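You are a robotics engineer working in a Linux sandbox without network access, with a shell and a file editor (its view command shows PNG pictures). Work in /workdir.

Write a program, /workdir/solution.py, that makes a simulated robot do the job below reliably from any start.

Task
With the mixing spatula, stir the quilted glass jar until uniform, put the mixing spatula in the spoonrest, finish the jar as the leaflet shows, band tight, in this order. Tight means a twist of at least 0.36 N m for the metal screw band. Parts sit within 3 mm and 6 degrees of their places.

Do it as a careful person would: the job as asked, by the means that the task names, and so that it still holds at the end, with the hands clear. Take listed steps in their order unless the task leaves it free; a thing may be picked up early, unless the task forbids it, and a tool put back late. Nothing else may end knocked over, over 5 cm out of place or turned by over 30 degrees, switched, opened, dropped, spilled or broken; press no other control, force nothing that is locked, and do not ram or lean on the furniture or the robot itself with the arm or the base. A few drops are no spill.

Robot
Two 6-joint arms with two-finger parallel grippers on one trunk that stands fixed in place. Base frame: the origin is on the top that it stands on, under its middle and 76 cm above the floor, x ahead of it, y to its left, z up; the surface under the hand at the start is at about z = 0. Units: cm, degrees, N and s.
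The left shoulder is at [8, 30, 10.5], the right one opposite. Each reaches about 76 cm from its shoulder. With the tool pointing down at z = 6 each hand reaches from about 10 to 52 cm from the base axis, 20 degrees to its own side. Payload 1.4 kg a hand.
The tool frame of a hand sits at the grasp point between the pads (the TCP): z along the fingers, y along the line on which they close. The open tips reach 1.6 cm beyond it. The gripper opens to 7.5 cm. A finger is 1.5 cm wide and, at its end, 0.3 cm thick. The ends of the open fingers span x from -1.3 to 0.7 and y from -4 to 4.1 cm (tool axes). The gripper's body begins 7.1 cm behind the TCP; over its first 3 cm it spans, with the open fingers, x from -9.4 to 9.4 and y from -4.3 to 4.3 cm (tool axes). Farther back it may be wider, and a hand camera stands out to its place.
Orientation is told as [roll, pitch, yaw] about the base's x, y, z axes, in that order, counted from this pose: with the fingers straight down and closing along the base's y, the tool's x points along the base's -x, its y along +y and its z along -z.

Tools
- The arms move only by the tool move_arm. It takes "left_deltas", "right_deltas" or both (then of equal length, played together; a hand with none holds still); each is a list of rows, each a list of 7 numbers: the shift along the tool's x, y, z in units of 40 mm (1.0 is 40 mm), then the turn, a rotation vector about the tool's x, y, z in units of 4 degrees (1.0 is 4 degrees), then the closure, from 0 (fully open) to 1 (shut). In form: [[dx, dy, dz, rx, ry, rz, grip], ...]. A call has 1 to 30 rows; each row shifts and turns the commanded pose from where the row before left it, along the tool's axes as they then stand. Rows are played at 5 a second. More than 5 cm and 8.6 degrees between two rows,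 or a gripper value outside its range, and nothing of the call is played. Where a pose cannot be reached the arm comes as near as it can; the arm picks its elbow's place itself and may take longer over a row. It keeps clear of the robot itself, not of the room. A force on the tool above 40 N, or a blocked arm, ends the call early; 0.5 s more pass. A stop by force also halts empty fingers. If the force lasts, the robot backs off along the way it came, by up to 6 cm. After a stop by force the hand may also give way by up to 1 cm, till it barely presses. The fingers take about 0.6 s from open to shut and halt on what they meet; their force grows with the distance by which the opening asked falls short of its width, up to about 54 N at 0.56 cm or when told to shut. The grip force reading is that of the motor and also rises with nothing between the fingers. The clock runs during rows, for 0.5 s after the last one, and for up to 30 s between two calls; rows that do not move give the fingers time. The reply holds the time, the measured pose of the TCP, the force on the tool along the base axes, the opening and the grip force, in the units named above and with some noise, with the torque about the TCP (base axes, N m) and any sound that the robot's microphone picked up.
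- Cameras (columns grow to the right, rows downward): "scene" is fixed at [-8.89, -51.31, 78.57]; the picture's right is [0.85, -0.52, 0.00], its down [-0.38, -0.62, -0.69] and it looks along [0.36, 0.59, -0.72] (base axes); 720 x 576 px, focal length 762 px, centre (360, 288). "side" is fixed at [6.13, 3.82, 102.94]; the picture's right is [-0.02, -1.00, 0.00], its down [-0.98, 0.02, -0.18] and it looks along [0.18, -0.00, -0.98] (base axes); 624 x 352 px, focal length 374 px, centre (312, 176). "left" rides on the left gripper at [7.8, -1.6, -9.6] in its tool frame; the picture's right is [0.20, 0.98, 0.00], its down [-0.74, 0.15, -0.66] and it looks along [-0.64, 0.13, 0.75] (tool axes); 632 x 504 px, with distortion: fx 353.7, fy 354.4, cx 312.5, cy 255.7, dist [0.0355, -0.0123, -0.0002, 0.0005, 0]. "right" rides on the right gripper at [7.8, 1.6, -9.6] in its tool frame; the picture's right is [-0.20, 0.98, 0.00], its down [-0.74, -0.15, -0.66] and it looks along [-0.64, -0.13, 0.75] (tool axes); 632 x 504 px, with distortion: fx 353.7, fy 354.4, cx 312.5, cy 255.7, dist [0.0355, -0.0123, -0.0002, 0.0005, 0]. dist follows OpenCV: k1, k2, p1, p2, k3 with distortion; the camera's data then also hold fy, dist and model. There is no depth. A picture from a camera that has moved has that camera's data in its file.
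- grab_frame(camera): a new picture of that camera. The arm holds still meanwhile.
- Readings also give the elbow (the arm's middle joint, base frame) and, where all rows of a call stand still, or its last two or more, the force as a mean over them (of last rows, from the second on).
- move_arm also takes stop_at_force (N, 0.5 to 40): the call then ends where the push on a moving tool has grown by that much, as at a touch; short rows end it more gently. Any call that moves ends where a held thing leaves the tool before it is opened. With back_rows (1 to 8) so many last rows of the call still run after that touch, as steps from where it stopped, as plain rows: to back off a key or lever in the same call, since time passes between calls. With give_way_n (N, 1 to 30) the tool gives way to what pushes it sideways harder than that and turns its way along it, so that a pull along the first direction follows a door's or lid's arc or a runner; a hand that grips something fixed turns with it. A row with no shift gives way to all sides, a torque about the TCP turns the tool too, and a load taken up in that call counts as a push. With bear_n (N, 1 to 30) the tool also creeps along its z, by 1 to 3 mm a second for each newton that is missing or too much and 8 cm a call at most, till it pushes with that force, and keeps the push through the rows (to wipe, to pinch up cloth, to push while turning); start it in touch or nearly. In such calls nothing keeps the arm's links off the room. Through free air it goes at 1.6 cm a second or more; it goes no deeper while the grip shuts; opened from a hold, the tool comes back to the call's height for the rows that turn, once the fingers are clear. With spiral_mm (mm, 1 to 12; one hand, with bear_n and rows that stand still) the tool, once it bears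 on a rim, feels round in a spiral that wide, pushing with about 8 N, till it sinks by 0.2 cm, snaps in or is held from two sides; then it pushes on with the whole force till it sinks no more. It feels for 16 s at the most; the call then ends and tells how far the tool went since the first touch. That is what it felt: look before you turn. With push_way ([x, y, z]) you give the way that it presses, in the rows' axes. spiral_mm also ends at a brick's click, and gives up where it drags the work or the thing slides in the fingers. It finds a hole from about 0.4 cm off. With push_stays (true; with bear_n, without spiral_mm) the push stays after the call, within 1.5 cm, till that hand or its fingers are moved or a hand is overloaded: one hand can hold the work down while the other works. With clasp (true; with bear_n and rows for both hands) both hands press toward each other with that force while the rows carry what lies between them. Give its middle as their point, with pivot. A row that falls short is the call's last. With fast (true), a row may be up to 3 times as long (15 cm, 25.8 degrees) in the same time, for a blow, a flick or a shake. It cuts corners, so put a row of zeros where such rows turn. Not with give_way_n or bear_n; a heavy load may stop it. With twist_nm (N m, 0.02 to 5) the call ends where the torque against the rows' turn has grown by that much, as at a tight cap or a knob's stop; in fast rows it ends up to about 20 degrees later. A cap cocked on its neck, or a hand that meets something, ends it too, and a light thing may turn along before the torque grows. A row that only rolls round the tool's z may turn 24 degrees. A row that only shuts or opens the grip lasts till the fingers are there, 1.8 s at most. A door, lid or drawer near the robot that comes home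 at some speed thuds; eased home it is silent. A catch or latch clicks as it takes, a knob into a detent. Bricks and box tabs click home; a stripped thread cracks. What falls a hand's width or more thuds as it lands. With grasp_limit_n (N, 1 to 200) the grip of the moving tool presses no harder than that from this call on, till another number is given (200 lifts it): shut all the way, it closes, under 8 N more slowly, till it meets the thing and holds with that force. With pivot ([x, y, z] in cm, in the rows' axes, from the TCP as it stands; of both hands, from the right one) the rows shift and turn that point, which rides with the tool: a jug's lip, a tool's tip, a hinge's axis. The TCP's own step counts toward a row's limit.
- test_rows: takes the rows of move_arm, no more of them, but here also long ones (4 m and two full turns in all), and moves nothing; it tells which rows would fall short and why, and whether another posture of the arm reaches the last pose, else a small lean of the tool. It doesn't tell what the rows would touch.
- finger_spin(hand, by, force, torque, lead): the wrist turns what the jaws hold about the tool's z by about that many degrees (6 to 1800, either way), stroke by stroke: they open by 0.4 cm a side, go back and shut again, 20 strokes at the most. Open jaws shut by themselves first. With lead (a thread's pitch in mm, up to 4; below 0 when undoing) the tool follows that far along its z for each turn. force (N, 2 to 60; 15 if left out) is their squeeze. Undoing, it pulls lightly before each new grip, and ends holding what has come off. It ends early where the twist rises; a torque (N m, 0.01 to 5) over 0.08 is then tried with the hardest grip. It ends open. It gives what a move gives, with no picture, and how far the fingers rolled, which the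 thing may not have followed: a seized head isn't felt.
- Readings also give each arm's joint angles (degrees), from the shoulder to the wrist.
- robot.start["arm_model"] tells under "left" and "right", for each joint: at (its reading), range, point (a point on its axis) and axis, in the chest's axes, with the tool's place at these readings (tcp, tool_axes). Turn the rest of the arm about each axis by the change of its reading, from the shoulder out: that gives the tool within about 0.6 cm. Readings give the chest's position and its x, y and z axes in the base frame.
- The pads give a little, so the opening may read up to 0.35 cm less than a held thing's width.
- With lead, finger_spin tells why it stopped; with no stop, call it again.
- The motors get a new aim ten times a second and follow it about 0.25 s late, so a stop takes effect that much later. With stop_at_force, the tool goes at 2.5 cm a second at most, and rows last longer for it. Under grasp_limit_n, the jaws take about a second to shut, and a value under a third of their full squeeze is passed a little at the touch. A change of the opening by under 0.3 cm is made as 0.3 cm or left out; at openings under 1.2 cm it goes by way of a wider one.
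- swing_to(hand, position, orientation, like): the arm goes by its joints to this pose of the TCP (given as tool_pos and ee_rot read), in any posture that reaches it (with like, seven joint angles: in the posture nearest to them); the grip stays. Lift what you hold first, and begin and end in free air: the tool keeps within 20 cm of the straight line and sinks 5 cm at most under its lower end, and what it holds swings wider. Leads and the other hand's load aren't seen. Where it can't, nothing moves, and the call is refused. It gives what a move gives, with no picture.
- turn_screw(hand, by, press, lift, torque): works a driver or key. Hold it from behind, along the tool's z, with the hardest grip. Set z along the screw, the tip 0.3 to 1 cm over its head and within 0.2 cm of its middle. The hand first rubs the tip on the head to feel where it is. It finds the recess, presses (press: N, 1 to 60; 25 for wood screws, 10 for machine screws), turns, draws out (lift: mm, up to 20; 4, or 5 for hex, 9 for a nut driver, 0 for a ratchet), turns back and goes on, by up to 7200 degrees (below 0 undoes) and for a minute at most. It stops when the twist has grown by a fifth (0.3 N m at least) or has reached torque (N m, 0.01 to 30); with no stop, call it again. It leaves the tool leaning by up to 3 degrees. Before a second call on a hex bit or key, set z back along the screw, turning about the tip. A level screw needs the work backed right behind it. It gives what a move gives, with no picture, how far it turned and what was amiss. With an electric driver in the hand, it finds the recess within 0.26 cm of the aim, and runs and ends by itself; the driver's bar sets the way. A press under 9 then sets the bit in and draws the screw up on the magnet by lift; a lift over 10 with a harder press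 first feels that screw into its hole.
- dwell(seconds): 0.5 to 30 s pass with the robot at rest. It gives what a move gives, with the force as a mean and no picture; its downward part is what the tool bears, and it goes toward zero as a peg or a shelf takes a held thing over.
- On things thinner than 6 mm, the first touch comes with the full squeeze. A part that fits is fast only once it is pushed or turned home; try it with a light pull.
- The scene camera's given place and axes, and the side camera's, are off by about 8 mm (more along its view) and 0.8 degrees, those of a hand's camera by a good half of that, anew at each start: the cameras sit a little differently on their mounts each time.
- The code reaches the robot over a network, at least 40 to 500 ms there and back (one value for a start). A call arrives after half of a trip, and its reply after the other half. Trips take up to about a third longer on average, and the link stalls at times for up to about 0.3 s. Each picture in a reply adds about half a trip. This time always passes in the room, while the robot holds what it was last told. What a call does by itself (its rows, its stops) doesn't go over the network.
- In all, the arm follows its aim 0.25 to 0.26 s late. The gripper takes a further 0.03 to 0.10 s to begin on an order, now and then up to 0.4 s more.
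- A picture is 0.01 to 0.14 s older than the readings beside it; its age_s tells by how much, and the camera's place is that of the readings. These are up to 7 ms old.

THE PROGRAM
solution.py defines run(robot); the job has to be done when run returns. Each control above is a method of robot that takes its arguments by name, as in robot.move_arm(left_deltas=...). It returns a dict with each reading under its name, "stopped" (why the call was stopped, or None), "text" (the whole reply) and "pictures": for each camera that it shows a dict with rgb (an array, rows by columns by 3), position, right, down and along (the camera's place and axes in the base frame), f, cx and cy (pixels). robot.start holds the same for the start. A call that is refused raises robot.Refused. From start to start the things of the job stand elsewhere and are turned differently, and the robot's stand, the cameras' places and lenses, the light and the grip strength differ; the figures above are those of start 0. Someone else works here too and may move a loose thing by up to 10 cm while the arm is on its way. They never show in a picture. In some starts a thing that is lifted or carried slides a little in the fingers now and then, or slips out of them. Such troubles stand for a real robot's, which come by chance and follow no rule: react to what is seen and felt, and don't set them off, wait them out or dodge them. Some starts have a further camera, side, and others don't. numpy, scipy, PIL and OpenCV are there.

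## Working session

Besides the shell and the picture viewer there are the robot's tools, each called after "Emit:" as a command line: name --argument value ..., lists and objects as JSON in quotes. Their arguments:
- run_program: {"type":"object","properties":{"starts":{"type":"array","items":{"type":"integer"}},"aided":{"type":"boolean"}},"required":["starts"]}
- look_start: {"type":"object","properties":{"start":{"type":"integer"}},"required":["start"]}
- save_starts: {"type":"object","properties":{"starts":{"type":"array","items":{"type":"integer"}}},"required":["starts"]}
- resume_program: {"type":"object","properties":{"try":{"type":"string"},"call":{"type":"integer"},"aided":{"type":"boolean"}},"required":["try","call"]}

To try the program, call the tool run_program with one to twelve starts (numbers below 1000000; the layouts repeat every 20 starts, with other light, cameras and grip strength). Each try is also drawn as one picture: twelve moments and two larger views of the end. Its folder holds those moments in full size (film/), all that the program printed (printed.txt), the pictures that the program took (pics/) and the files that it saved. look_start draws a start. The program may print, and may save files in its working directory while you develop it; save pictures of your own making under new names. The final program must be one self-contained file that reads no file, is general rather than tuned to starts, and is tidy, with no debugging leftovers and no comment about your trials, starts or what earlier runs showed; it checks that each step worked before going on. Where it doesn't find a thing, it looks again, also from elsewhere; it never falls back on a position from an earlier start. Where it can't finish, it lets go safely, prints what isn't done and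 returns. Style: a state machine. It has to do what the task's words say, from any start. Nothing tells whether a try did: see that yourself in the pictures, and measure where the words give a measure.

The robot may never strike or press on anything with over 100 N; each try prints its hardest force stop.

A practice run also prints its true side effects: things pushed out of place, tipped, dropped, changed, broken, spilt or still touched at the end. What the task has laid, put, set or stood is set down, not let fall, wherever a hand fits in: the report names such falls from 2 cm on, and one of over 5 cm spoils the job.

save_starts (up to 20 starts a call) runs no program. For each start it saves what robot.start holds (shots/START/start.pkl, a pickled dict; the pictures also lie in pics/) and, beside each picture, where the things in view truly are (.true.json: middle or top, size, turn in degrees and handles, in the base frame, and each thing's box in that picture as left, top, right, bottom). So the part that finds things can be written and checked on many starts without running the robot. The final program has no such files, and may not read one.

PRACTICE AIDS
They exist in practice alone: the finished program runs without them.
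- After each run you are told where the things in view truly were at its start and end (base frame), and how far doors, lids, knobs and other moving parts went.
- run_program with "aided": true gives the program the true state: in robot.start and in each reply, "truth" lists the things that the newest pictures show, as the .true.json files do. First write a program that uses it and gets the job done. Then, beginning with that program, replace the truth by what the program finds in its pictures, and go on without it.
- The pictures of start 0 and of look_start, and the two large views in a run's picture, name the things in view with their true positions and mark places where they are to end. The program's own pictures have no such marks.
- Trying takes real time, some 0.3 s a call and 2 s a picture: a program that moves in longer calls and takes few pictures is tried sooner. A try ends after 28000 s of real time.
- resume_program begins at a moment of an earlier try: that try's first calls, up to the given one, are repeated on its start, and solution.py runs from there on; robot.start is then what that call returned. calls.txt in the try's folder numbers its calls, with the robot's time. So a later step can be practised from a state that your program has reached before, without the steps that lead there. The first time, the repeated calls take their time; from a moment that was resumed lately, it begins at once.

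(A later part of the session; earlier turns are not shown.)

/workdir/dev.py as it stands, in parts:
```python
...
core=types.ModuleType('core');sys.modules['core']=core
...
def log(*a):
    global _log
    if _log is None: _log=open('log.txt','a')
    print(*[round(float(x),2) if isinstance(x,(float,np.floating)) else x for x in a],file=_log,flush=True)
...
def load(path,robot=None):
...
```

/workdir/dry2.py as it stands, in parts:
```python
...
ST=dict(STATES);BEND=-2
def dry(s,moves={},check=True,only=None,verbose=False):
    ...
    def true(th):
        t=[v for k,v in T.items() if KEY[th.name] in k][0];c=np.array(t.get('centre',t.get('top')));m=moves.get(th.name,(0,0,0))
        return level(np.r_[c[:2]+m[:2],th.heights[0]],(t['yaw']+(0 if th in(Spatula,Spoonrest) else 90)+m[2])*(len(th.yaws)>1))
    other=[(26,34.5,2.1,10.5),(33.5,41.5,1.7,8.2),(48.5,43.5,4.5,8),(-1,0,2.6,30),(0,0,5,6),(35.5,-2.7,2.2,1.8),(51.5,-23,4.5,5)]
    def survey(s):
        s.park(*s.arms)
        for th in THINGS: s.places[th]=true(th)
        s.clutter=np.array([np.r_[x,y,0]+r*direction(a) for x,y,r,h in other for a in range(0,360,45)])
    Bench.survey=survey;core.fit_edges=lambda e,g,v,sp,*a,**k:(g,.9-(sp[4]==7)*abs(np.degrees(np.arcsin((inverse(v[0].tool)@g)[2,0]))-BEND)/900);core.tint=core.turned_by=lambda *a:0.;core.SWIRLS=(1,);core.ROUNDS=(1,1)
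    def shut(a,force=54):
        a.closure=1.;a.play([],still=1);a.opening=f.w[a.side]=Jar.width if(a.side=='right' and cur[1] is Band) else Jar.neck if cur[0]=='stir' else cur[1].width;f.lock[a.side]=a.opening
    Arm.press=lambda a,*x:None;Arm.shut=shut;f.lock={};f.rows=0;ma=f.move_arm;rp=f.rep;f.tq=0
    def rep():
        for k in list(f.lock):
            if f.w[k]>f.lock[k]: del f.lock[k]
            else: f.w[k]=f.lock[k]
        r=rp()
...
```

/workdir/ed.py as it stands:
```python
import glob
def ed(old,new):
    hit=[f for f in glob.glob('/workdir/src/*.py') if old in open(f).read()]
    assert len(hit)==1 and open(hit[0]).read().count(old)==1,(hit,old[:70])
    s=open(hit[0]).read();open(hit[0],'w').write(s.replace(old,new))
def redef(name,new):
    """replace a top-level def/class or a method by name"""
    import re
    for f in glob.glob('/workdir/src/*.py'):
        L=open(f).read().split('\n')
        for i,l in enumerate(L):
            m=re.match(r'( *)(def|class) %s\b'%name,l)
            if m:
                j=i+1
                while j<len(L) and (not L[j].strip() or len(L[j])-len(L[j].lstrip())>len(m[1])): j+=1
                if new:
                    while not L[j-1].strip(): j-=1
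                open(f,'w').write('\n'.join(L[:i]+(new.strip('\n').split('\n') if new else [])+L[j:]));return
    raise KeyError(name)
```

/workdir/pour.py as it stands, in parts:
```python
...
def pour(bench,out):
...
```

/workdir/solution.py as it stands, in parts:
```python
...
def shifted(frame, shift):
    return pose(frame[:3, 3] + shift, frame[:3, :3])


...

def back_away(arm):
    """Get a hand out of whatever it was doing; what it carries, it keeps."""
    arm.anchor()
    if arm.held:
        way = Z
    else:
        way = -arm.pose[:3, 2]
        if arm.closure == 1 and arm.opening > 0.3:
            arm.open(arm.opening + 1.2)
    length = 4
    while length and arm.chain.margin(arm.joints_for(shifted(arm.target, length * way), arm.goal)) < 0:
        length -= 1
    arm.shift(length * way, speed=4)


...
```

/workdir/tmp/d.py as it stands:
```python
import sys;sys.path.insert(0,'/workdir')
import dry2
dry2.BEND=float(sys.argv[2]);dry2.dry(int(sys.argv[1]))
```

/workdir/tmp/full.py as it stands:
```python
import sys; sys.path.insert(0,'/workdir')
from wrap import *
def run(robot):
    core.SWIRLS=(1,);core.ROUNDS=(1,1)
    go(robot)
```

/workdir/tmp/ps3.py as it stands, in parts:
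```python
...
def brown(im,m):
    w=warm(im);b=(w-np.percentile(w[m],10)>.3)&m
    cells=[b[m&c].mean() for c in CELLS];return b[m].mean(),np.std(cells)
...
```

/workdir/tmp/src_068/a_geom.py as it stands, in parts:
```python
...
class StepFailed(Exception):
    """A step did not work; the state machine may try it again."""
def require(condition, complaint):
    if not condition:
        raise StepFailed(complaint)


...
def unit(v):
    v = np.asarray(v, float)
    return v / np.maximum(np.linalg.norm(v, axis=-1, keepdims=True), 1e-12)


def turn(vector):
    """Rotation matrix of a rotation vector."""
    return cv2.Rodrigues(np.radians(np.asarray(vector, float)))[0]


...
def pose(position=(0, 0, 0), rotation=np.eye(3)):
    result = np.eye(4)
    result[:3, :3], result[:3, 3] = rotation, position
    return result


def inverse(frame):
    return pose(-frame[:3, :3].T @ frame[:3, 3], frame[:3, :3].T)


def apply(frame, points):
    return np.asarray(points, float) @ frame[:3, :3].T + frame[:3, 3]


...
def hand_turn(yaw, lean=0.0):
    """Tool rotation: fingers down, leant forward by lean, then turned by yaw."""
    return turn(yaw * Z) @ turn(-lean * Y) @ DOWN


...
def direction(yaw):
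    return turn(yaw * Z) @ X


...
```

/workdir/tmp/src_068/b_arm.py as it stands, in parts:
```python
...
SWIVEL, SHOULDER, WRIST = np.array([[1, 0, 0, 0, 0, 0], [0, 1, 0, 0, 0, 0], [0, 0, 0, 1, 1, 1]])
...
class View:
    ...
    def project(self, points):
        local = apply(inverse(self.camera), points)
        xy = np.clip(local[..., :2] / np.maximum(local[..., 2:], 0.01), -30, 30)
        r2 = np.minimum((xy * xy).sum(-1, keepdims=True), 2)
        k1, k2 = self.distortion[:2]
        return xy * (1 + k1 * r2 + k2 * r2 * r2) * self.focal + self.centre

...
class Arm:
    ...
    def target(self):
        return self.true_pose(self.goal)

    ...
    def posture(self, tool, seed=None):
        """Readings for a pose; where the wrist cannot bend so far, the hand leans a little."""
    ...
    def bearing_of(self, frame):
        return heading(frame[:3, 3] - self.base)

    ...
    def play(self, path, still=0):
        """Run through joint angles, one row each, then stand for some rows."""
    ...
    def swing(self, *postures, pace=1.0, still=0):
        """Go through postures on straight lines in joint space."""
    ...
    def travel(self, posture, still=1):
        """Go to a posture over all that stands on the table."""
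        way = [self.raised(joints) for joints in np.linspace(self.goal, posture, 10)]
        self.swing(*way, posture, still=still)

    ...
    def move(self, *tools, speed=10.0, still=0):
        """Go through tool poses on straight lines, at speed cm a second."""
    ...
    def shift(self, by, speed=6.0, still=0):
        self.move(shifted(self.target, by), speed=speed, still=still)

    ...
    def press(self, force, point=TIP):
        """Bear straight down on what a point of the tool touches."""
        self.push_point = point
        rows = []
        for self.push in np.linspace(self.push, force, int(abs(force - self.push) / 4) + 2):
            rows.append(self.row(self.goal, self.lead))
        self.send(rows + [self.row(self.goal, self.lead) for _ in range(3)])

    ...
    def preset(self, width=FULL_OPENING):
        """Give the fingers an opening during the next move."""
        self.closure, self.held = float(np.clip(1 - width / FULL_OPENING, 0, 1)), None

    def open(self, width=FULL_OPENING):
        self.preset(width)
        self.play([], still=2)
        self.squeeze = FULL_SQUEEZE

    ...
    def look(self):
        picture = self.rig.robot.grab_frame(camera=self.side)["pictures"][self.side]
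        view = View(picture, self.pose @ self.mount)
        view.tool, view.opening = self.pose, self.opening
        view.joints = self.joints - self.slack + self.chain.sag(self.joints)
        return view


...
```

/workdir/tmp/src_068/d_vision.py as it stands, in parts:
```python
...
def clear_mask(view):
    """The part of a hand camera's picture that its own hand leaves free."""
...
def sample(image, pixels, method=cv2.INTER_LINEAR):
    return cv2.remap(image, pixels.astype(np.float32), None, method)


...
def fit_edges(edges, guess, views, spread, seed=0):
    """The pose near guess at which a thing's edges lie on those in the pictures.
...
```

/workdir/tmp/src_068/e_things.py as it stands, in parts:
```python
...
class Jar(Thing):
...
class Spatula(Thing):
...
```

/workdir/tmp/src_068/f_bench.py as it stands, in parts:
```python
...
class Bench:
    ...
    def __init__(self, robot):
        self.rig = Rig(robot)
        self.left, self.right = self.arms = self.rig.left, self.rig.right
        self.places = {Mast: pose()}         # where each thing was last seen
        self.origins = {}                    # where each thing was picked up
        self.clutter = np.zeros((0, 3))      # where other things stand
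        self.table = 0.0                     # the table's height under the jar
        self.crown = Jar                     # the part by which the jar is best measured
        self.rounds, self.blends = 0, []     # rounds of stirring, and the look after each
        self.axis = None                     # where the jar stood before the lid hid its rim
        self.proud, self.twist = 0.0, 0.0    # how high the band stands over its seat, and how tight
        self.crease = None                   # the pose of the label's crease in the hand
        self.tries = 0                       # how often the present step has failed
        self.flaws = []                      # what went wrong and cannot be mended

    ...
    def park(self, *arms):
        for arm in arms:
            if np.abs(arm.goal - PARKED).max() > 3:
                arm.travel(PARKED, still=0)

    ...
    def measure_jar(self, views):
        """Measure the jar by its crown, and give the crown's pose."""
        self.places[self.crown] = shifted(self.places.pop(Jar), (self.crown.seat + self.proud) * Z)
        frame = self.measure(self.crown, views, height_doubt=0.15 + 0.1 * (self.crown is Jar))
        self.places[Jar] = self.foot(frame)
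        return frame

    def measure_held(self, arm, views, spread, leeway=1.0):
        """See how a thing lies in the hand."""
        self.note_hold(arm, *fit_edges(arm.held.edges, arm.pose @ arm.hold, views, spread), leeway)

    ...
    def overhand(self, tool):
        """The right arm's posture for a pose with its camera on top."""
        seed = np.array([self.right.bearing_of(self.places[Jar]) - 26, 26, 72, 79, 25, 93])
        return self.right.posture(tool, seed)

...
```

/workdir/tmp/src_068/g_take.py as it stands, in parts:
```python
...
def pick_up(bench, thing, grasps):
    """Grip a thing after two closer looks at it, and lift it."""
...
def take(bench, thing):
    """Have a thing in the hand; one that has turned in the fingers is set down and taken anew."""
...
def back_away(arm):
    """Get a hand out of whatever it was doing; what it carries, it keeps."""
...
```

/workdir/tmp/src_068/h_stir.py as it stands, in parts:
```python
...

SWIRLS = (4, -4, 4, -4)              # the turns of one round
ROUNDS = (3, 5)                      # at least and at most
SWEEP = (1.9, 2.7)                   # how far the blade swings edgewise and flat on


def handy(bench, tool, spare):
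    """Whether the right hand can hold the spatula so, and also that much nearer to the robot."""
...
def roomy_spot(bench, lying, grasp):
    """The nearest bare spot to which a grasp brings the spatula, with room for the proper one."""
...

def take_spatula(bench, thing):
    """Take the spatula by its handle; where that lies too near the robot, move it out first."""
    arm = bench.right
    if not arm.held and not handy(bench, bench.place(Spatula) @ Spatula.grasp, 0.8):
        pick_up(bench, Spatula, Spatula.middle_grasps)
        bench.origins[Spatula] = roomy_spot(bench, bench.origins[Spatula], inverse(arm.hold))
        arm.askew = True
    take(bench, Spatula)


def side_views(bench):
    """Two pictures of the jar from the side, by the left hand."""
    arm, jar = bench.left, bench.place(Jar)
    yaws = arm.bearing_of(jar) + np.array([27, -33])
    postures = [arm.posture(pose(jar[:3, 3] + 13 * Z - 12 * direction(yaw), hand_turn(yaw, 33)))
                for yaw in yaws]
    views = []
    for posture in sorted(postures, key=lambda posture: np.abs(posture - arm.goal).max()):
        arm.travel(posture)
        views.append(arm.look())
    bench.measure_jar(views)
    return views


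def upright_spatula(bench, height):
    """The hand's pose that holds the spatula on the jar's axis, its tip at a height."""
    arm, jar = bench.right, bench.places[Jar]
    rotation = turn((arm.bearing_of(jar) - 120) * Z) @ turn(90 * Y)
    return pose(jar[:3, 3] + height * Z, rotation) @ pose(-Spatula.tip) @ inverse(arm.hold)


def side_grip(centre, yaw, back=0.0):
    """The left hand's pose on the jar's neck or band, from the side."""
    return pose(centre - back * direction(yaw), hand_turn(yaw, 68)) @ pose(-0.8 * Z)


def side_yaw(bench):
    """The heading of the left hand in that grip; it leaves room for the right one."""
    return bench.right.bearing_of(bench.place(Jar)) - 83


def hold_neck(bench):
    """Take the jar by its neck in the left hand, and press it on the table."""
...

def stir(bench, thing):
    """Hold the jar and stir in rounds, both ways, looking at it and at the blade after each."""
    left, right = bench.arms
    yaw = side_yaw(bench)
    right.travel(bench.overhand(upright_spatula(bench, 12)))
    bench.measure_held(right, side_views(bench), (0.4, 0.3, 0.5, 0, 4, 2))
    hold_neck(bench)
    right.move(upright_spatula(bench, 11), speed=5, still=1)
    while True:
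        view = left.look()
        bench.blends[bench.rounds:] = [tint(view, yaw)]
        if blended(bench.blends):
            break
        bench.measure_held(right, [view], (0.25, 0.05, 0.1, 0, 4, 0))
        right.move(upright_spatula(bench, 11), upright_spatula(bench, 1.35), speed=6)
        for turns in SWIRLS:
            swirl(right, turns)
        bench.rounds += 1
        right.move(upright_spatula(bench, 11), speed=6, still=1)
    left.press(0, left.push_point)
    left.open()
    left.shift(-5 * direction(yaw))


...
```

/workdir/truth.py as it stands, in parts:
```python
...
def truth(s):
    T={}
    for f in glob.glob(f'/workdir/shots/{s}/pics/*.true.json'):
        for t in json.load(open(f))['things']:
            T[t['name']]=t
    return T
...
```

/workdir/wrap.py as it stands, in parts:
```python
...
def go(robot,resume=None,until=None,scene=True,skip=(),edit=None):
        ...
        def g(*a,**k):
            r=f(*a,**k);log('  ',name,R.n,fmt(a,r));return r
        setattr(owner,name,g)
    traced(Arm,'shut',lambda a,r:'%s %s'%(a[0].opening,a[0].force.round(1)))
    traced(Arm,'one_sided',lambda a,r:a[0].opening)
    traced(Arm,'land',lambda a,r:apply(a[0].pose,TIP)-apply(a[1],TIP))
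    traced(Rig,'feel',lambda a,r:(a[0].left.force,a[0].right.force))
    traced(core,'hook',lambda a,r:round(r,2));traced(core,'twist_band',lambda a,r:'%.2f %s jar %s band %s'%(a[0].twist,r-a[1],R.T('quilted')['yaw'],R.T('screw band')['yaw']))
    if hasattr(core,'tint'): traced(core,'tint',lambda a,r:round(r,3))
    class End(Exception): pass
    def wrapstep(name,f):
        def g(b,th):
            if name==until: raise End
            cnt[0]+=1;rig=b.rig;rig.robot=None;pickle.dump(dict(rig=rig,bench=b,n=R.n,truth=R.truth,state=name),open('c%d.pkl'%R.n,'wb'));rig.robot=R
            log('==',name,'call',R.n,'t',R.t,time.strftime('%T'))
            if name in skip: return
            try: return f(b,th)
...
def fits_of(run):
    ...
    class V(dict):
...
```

```bash
cd /workdir && python - <<'E'
from ed import *
ed('''SWIRLS = (4, -4, 4, -4)              # the turns of one round
ROUNDS = (3, 5)                      # at least and at most
SWEEP = (1.9, 2.7)                   # how far the blade swings edgewise and flat on
''','''# One stroke, row by row: the share of the way out to the wall, and the height over the floor.
STROKE = ((0, 5.2), (-0.2, 2.6), (0, 0), (1, 0), (1, 2.6), (0.6, 5.2))
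STROKES = 30                         # in one round
SWEEP = (1.8, 2.7)                   # how far out the blade goes edgewise and flat on
FLOOR = 1.0                          # the height of the blade's tip at the jar's floor
EVEN = (0, 0, 0.11, 0.13, 0.16, 0.25)   # the share of brown on top that passes, round by round
''')
redef('take_spatula','''
def take_spatula(bench, thing):
    """Take the spatula by its handle; where that lies too near the robot, move it out first."""
    arm = bench.right
    if bench.stirring and not arm.held:
        take_from_jar(bench)
    bench.stirring = False
    if not arm.held and not handy(bench, bench.place(Spatula) @ Spatula.grasp, 0.8):
        pick_up(bench, Spatula, Spatula.middle_grasps)
        bench.origins[Spatula] = roomy_spot(bench, bench.origins[Spatula], inverse(arm.hold))
        arm.askew = True
    take(bench, Spatula)


def standing_spatula(bench, views):
    """The pose of a spatula that stands in the jar, by the yellow of its handle, or None."""
    disc = [radius * direction(yaw) for radius in np.arange(0, 2.8, 0.3) for yaw in range(0, 360, 10)]
    feet, rims = np.array(list(itertools.product(disc[::7], disc))).transpose(1, 0, 2)
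    ups = unit(rims + (Jar.top - FLOOR) * Z - feet)
    upright = upright_spatula(bench, FLOOR) @ bench.right.hold
    tip = apply(upright, Spatula.tip)
    points = tip + feet[:, None] + ups[:, None] * np.arange(10, 17, 0.5)[:, None]
    yellows = []
    for view in views:
        colour = cv2.GaussianBlur(np.log(view.rgb + np.float32(25)), (0, 0), 2)
        yellow = colour[..., :2].min(2) - colour[..., 2]
        yellows.append(sample((yellow - np.median(yellow)) * clear_mask(view), view.project(points)))
    scores = np.min(yellows, 0).clip(0, 0.3).mean(1)
    best = scores.argmax()
    if scores[best] < 0.12:
        return None
    lean = turn(np.degrees(np.cross(Z, ups[best])))
    return pose(tip + feet[best], lean @ upright[:3, :3]) @ pose(-Spatula.tip)


def take_from_jar(bench):
    """Grip a spatula that has slipped into the jar as it was held before, and draw it up."""
    arm = bench.right
    arm.move(arm.target @ pose(-3 * Z), speed=6)
    place = standing_spatula(bench, side_views(bench))
    if place is None:
        return
    tool = place @ inverse(arm.hold)
    arm.preset(Spatula.room + 1)
    arm.move(tool @ pose(-5 * Z), speed=6)
    arm.move(tool, speed=3, still=1)
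    arm.shut()
    require(abs(arm.opening - Spatula.width) < 0.3, "the fingers missed the spatula")
    arm.held, arm.askew = Spatula, False
    arm.shift(10 * Z, speed=4)
''')
redef('tint','''
def fold(arm):
    """Stroke by stroke, all round the jar: plunge in the middle, push out to the wall, draw up.

    The sticky brown sugar rides up on the white; these strokes carry it down again.
    """
    walls = [SWEEP * direction(90 + 137.5 * count)[:2] for count in range(STROKES)]
    path = np.array([(*(share * wall), height) for wall in walls for share, height in STROKE])
    rows = np.arange(len(path))
    path *= np.minimum(1, np.minimum(rows / 3, rows[::-1] / 6))[:, None]
    path = path @ np.c_[(arm.target @ arm.hold)[:3, 1:3], Z].T
    levers = np.radians(arm.levers(arm.goal, apply(arm.hold, Spatula.tip)))[:3]
    arm.play(arm.goal + np.c_[path @ np.linalg.inv(levers), 0 * path])
''')
redef('swirl','''
def stir_round(bench):
    """Hold the jar, stir it, and take both hands off it again."""
    left, right = bench.arms
    right.travel(bench.overhand(upright_spatula(bench, 12)))
    bench.stirring = True
    bench.measure_held(right, side_views(bench), (0.4, 0.3, 0.5, 0, 4, 2), 1.6 if bench.browns else 1)
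    hold_neck(bench)
    right.move(upright_spatula(bench, 11), speed=5, still=1)
    bench.measure_held(right, [left.look()], (0.25, 0.05, 0.1, 0, 4, 0), leeway=1.8)
    right.move(upright_spatula(bench, 11), upright_spatula(bench, FLOOR), speed=8)
    fold(right)
    right.move(upright_spatula(bench, 11), speed=8, still=1)
    bench.measure_held(right, [left.look()], (0.25, 0.05, 0.1, 0, 4, 0), leeway=2)
    left.press(0, left.push_point)
    left.open()
    left.shift(-5 * direction(side_yaw(bench)))
    right.move(upright_spatula(bench, 12.5), speed=12)
    bench.stirring = False
    right.swing(right.goal - 45 * SWIVEL)
''')
redef('blended','''
def brown_share(bench):
    """Look down into the jar: how much of the top of its contents is brown."""
    arm, jar = bench.left, bench.place(Jar)
    rotation = hand_turn(arm.bearing_of(jar) + 105, -16)
    arm.travel(arm.posture(pose(jar[:3, 3] + 25.5 * Z - rotation @ arm.mount[:3, 3], rotation)))
    view = arm.look()
    jar = bench.measure_jar([view])
    bench.park(arm)
    x, y = np.mgrid[-2.6:2.6:100j, -2.6:2.6:100j]
    image = np.log(cv2.GaussianBlur(view.rgb, (0, 0), 0.6) + np.float32(8))
    colours = sample(image, view.project(apply(jar, np.dstack([x, y, 5 + 0 * x]))))
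    warm = (colours[..., 0] - colours[..., 2])[np.hypot(x, y) < 2.6]
    return np.mean(warm > np.percentile(warm, 10) + 0.3)
''')
redef('stir','''
def stir(bench, thing):
    """Stir in rounds until no more than specks of the brown sugar show on top."""
    for even in EVEN[len(bench.browns):]:
        stir_round(bench)
        bench.browns.append(brown_share(bench))
        if bench.browns[-1] < even:
            return
    bench.flaws.append("stir until uniform")
''')
ed('''        self.rounds, self.blends = 0, []     # rounds of stirring, and the look after each
''','''        self.stirring = False                # whether the spatula is in or over the jar
        self.browns = []                     # the share of brown on top after each round
''')
E
sed -i 's/core.tint=core.turned_by=lambda \*a:0.;core.SWIRLS=(1,);core.ROUNDS=(1,1)/core.EVEN=(0,2)/' dry2.py
sed -i "s/if hasattr(core,'tint'): traced(core,'tint',lambda a,r:round(r,3))/traced(core,'brown_share',lambda a,r:(round(r,3),R.T('quilted')['centre'],R.T('quilted')['yaw'],time.strftime('%T')));traced(core,'standing_spatula',lambda a,r:(None if r is None else (r[:3,3],r[:3,0]),R.T('spatula')))/" wrap.py
sed -i 's/core.SWIRLS=(1,);core.ROUNDS=(1,1)/core.STROKES=2;core.EVEN=(2,)/' tmp/full.py
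grep -n "flaws" src/*.py; (timeout 500 python tmp/d.py 1 20 & timeout 500 python tmp/d.py 14 20; wait) 2>&1 | cut -c1-600
```

```text
src/f_bench.py:34:        self.flaws = []                      # what went wrong and cannot be mended
src/h_stir.py:184:    bench.flaws.append("stir until uniform")
src/j_dress.py:133:        bench.flaws.append("centre the label, which sticks off the middle")
src/k_machine.py:64:    undone = bench.flaws + ORDER[ORDER.index(state):-1]
Traceback (most recent call last):
  File "/workdir/tmp/d.py", line 3, in <module>
    dry2.BEND=float(sys.argv[2]);dry2.dry(int(sys.argv[1]))
                                 ~~~~~~~~^^^^^^^^^^^^^^^^^^
  File "/workdir/dry2.py", line 65, in dry
    try: work(b,ORDER[0]);cur[0]='end';b.park(*b.arms)
         ~~~~^^^^^^^^^^^^
  File "/workdir/src/k_machine.py", line 47, in work
    if attempt(step, bench, thing):
       ~~~~~~~^^^^^^^^^^^^^^^^^^^^
  File "/workdir/src/k_machine.py", line 34, in attempt
    action(*arguments)
    ~~~~~~^^^^^^^^^^^^
  File "/workdir/dry2.py", line 61, in h
    try: return g(b,th)
                ~^^^^^^
  File "/workdir/src/h_stir.py", line 180, in stir
    stir_round(bench)
    ~~~~~~~~~~^^^^^^^
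  File "/workdir/src/h_stir.py", line 151, in stir_round
    fold(right)
    ~~~~^^^^^^^
  File "/workdir/src/h_stir.py", line 133, in fold
    path = np.array([(*(share * wall), height) for wall in walls for share, height in STROKE])
                                                                                      ^^^^^^
TypeError: 'int' object is not iterable
Traceback (most recent call last):
  File "/workdir/tmp/d.py", line 3, in <module>
    dry2.BEND=float(sys.argv[2]);dry2.dry(int(sys.argv[1]))
                                 ~~~~~~~~^^^^^^^^^^^^^^^^^^
  File "/workdir/dry2.py", line 65, in dry
    try: work(b,ORDER[0]);cur[0]='end';b.park(*b.arms)
         ~~~~^^^^^^^^^^^^
  File "/workdir/src/k_machine.py", line 47, in work
    if attempt(step, bench, thing):
       ~~~~~~~^^^^^^^^^^^^^^^^^^^^
  File "/workdir/src/k_machine.py", line 34, in attempt
    action(*arguments)
    ~~~~~~^^^^^^^^^^^^
  File "/workdir/dry2.py", line 61, in h
    try: return g(b,th)
                ~^^^^^^
  File "/workdir/src/h_stir.py", line 180, in stir
    stir_round(bench)
    ~~~~~~~~~~^^^^^^^
  File "/workdir/src/h_stir.py", line 151, in stir_round
    fold(right)
    ~~~~^^^^^^^
  File "/workdir/src/h_stir.py", line 133, in fold
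    path = np.array([(*(share * wall), height) for wall in walls for share, height in STROKE])
                                                                                      ^^^^^^
TypeError: 'int' object is not iterable
```

```bash
cd /workdir && sed -i 's/\bSTROKES = 30 \+#/FOLDS = 30                           #/; s/\bSTROKES\b/FOLDS/g; s/\bSTROKE\b/FOLD/g' src/h_stir.py && sed -i 's/core.STROKES/core.FOLDS/' tmp/full.py && cat > tmp/dups.py <<'E'
import ast,collections
t=ast.parse(open('/workdir/solution.py').read());c=collections.Counter()
for n in t.body:
    if isinstance(n,(ast.FunctionDef,ast.ClassDef)): c[n.name]+=1
    elif isinstance(n,ast.Assign):
        for x in ast.walk(n):
            if isinstance(x,ast.Name) and isinstance(x.ctx,ast.Store) and x.id.isupper(): c[x.id]+=1
used=collections.Counter([x.id for x in ast.walk(t) if isinstance(x,ast.Name) and isinstance(x.ctx,ast.Load)]+[x.attr for x in ast.walk(t) if isinstance(x,ast.Attribute)])
print('dups',[k for k,v in c.items() if v>1],'unused',[k for k in c if not used[k]]+[f.name for k in t.body if isinstance(k,ast.ClassDef) for f in k.body if isinstance(f,ast.FunctionDef) and not used[f.name] and f.name!='__init__'])
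print('longest',max(map(len,open('/workdir/solution.py').read().split('\n'))))
E
./build.sh; python tmp/dups.py; (timeout 500 python tmp/d.py 1 20 & timeout 500 python tmp/d.py 14 20; wait) 2>&1 | tail -8 | cut -c1-600
python - <<'E'
import sys;sys.path.insert(0,'/workdir')
from wrap import *
import types
for s in (1,2,8,10,15):
    run=f'068_start{s}';fits,V=fits_of(run);L=pickle.load(open(f'runs/{run}/pour.pkl','rb'))
    tops=[f for f in fits if f['name']=='jar' and len(f['views'])==1][:3];o=[]
    for f in tops:
        view=V[f['views'][0]];jar=f['F']
        x, y = np.mgrid[-2.6:2.6:100j, -2.6:2.6:100j]
        image = np.log(cv2.GaussianBlur(view.rgb, (0, 0), 0.6) + np.float32(8))
        colours = sample(image, view.project(apply(jar, np.dstack([x, y, 5 + 0 * x]))))
        warm = (colours[..., 0] - colours[..., 2])[np.hypot(x, y) < 2.6]
        o.append((round(np.mean(warm > np.percentile(warm, 10) + 0.3),3),round(f['q'],2)))
    f=[f for f in fits if f['name']=='spatula' and len(f['views'])==2][0];vs=[V[n] for n in f['views']]
    b=pickle.load(open(sorted(glob.glob(f'runs/{run}/c*.pkl'),key=lambda n:int(n.split('/c')[-1][:-4]))[-1],'rb'))['bench']
    J=[f for f in fits if f['name']=='jar' and len(f['views'])==2][0]['F'];b.places[Jar]=shifted(J,2*Z)
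    P=standing_spatula(b,vs);print(s,[(float(a),float(c)) for a,c in o],None if P is None else apply(P,-5*X),f['F'][:3,3])
E
```

```text
1972 lines
dups ['FOLD'] unused ['run']
longest 108
    ~~~~~~~~~~^^^^^^^
  File "/workdir/src/h_stir.py", line 151, in stir_round
    fold(right)
    ~~~~^^^^^^^
  File "/workdir/src/h_stir.py", line 133, in fold
    path = np.array([(*(share * wall), height) for wall in walls for share, height in FOLD])
                                                                     ^^^^^^^^^^^^^
TypeError: cannot unpack non-iterable numpy.float64 object
1 [(0.174, 0.63), (0.11, 0.59), (0.112, 0.62)] [29.92  5.22 16.66] [29.77  5.24 20.73]
2 [(0.181, 0.65), (0.113, 0.66), (0.049, 0.56)] [30.66  4.64 16.56] [30.78  4.72 20.87]
8 [(0.166, 0.62), (0.112, 0.59), (0.12, 0.69)] [31.04  4.74 16.32] [30.59  4.97 20.61]
10 [(0.142, 0.58), (0.097, 0.63), (0.052, 0.67)] [30.89  4.97 16.54] [30.53  5.05 20.15]
15 [(0.213, 0.62), (0.249, 0.53), (0.166, 0.55)] [30.89  5.24 16.4 ] [30.77  5.22 20.42]
```

```bash
cd /workdir && sed -i 's/\bFOLDS = 30 \+#/PLUNGES = 30                         #/; s/\bFOLDS\b/PLUNGES/g; s/\bFOLD\b/PLUNGE/g' src/h_stir.py && sed -i 's/core.FOLDS/core.PLUNGES/' tmp/full.py; ./build.sh; python tmp/dups.py; (timeout 500 python tmp/d.py 1 20 & timeout 500 python tmp/d.py 14 20; wait) 2>&1 | tail -8 | cut -c1-600
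python - <<'E'
import pickle,glob,sys;sys.path.insert(0,'/workdir')
from wrap import *
q=[];q2=[];h=[];h2=[]
for f in glob.glob('/workdir/runs/06[678]_start*/fits.pkl'):
    for x in pickle.load(open(f,'rb'))['fits']:
        if x['by']=='find': continue
        if x['name']=='jar': (q if len(x['views'])==1 else q2).append(x['q'])
        if x['name']=='spatula' and 'held' in x['by']: (h if len(x['views'])==1 else h2).append(x['q'])
for a in (q,q2,h,h2): print(len(a),np.sort(a)[:8].round(2),np.median(a).round(2))
E
```

```text
1972 lines
dups [] unused ['run']
longest 108
14 {} t 705 calls 265 stir/hands -0.4@fold:138; tighten band/joint 0.8@tighten_band:136; tighten band/spatula 0.6@hold_jar:98; tighten band/hands -0.0@twist_band:112; take label/collar 0.0@hold_board:32; stick label on/joint 0.5@stick_label:110; take collar/vial 0.6@pick_up:22
1 {} t 700 calls 264 stir/hands -0.4@fold:138; tighten band/joint 0.8@tighten_band:136; tighten band/spatula 0.6@hold_jar:98; tighten band/hands -0.0@twist_band:112; take label/collar 0.0@hold_board:32; stick label on/joint 0.5@stick_label:110; take collar/vial 0.5@pick_up:22
156 [0.46 0.46 0.46 0.47 0.47 0.48 0.49 0.49] 0.59
36 [0.56 0.56 0.57 0.58 0.58 0.58 0.59 0.59] 0.61
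324 [0.54 0.58 0.61 0.62 0.62 0.63 0.64 0.65] 0.8
36 [0.75 0.76 0.77 0.78 0.78 0.78 0.78 0.79] 0.8
```

```bash
cd /workdir && python - <<'E'
from ed import *
ed('''    jar = bench.measure_jar([view])
    bench.park(arm)
''','''    jar, _ = fit_edges(Jar.edges, jar, [view], (0.35, 0.35, 0.2, 0, 0, 0))
    bench.park(arm)
''')
E
cat > tmp/drop.py <<'E'
import sys; sys.path.insert(0,'/workdir')
from wrap import *
from mix2 import which
DROPS={1:[(0,0,6,0),(0,2.2,0,0),(1.2,-2,2,0)],2:[(0,-2.2,5,0),(1.5,0,4,0),(0,1,9,0)],3:[(-1.4,1,5,0),(0,0,0,1),(0,-1,9,0)],4:[(0,2,6,0),(1,1,0,-1),(-1,-1,3,0)]}
def dropper(todo):
    fold=core.fold
    def f(arm):
        fold(arm)
        if not todo: return
        a,b,h,nudge=todo.pop(0);F=arm.target@arm.hold
        arm.shift(h*Z,speed=10);arm.shift(a*F[:3,1]+b*F[:3,2],speed=10);arm.open(3)
        arm.move(arm.target@pose((0,4.0*nudge,-1*abs(nudge))),arm.target@pose((0,4.0*nudge,-4)));arm.shut()
        raise StepFailed('dropped on purpose')
    core.fold=f
def run(robot):
    xy=[t['centre'][:2] for t in robot.start['truth'] if 'mixing spatula' in t['name']][0]
    s={(25.9,-13.3):1,(17.6,-14.3):2,(28.2,-18.2):3,(27.0,-16.6):4}.get(tuple(xy))
    if s:
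        core.PLUNGES=3;core.EVEN=(2,);core.TRIES=7;dropper(list(DROPS[s]));go(robot,until='take the lid')
    else: go(robot)
E
grep -n "def which" -A5 mix2.py; python - <<'E'
import sys,os;sys.path[:0]=['/workdir','/workdir/tmp'];os.makedirs('/tmp/dry',exist_ok=True);os.chdir('/tmp/dry')
import dry2,drop
from dry2 import *
print({s:[v['centre'][:2] for k,v in truth(s).items() if 'mixing spatula' in k][0] for s in (1,2,3,4,5,9,14,16,6,17,15)})
core.PLUNGES=3;core.TRIES=7
st=core.standing_spatula
def fake(b,v):
    st(b,v);up=upright_spatula(b,1)@b.right.hold;t=apply(up,Spatula.tip);return pose(t,turn(12*direction(np.random.rand()*360)))@pose(-t)@up
core.standing_spatula=fake
f0=core.fold
for s in (1,2,3,4):
    core.fold=f0;drop.dropper(list(drop.DROPS[s]))
    def stir2(b,t):
        while 1:
            try: stir(b,t);raise KeyboardInterrupt
            except StepFailed as e:
                print(e)
                if 'purpose' not in str(e): raise KeyboardInterrupt
                [back_away(a) for a in b.arms];w=Spatula.width;Spatula.width=Jar.neck;take_spatula(b,t);Spatula.width=w
    dry2.ST['stir']=(stir2,Spatula,'stir');dry(s)
E
```

```text
{1: [25.9, -13.3], 2: [17.6, -14.3], 3: [28.2, -18.2], 4: [27.0, -16.6], 5: [17.8, -17.6], 9: [25.7, -17.6], 14: [14.2, -15.1], 16: [21.4, -16.1], 6: [26.5, -16.3], 17: [18.4, -19.3], 15: [22.6, -16.6]}
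dropped on purpose
dropped on purpose
dropped on purpose
1 {} t 305 calls 117 stir/joint 0.5@take_from_jar:71; stir/hands -0.5@fold:138
dropped on purpose
dropped on purpose
dropped on purpose
2 {} t 308 calls 117 stir/joint 0.5@take_from_jar:71; stir/hands -0.5@fold:138
dropped on purpose
dropped on purpose
dropped on purpose
3 {} t 309 calls 118 stir/joint 0.5@take_from_jar:71; stir/hands -0.5@fold:138
dropped on purpose
dropped on purpose
dropped on purpose
4 {} t 305 calls 117 stir/joint 0.6@take_from_jar:71; stir/hands -0.5@fold:138
```

```bash
cd /workdir && sed -n 69,72p src/h_stir.py; python - <<'E'
from ed import *
ed('''    arm.move(arm.target @ pose(-3 * Z), speed=6)
    place = standing''','''    back_away(arm)
    place = standing''')
E
./build.sh; cp solution.py tmp/sol_069.py; cp tmp/drop.py solution.py; python - <<'E'
import sys;sys.path[:0]=['/workdir','/workdir/tmp']
import pickle,json,glob
d=pickle.load(open('/workdir/shots/1/start.pkl','rb'));print([k for k in d if 'truth' in k])
print(open('/workdir/mix2.py').read().split('which')[1][:300])
E
```

```text
    """Grip a spatula that has slipped into the jar as it was held before, and draw it up."""
    arm = bench.right
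    arm.move(arm.target @ pose(-3 * Z), speed=6)
    place = standing_spatula(bench, side_views(bench))
1972 lines
[]
(robot)
    STATES['stir']=(lambda b,t:mix(b,PAT[s],tip),Spatula,'lay the spatula in the spoonrest')
    go(robot,until='take the lid',scene=False)
def sheet(run,starts):
    rows=[]
    for s in starts:
        try: t,w=pickle.load(open(f'/workdir/runs/{run}_start{s}/mix.pkl','rb'))
        except 
```

```bash
cd /workdir && grep -n -A4 "def which" *.py | cut -c1-260; python - <<'E'
import sys;sys.path[:0]=['/workdir','/workdir/tmp']
import json
from mix2 import which
import importlib;m=importlib.import_module('drop');print('ok')
E
```

```text
stirlab.py:2:def which(robot):
stirlab.py-3-    return min(range(20),key=lambda s:np.abs(np.array(pickle.load(open(f'/workdir/shots/{s}/start.pkl','rb'))['pictures']['scene']['position'])-robot.start['pictures']['scene']['position']).sum())
stirlab.py-4-def tipT(R):
stirlab.py-5-    t=R.T('spatula');j=R.T('quilted');return '%s t%s | jar %s y%s t%s'%(t.get('centre'),t.get('tilt'),j.get('centre'),j['yaw'],j.get('tilt'))
stirlab.py-6-def inspect(bench):
ok
```

```bash
cd /workdir && python - <<'E'
s=open('tmp/drop.py').read()
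a=s.index("    xy=[");b=s.index("    if s:")
s=s[:a]+"""    P=np.array(robot.start['pictures']['scene']['position'])
    s=next((s for s in DROPS if np.abs(np.array(pickle.load(open(f'/workdir/shots/{s}/start.pkl','rb'))['pictures']['scene']['position'])-P).max()<.02),None)
"""+s[b:]
open('tmp/drop.py','w').write(s.replace('from mix2 import which\n',''))
E
cp tmp/drop.py solution.py; python -c "import solution; print('ok')"
```

```text
ok
```

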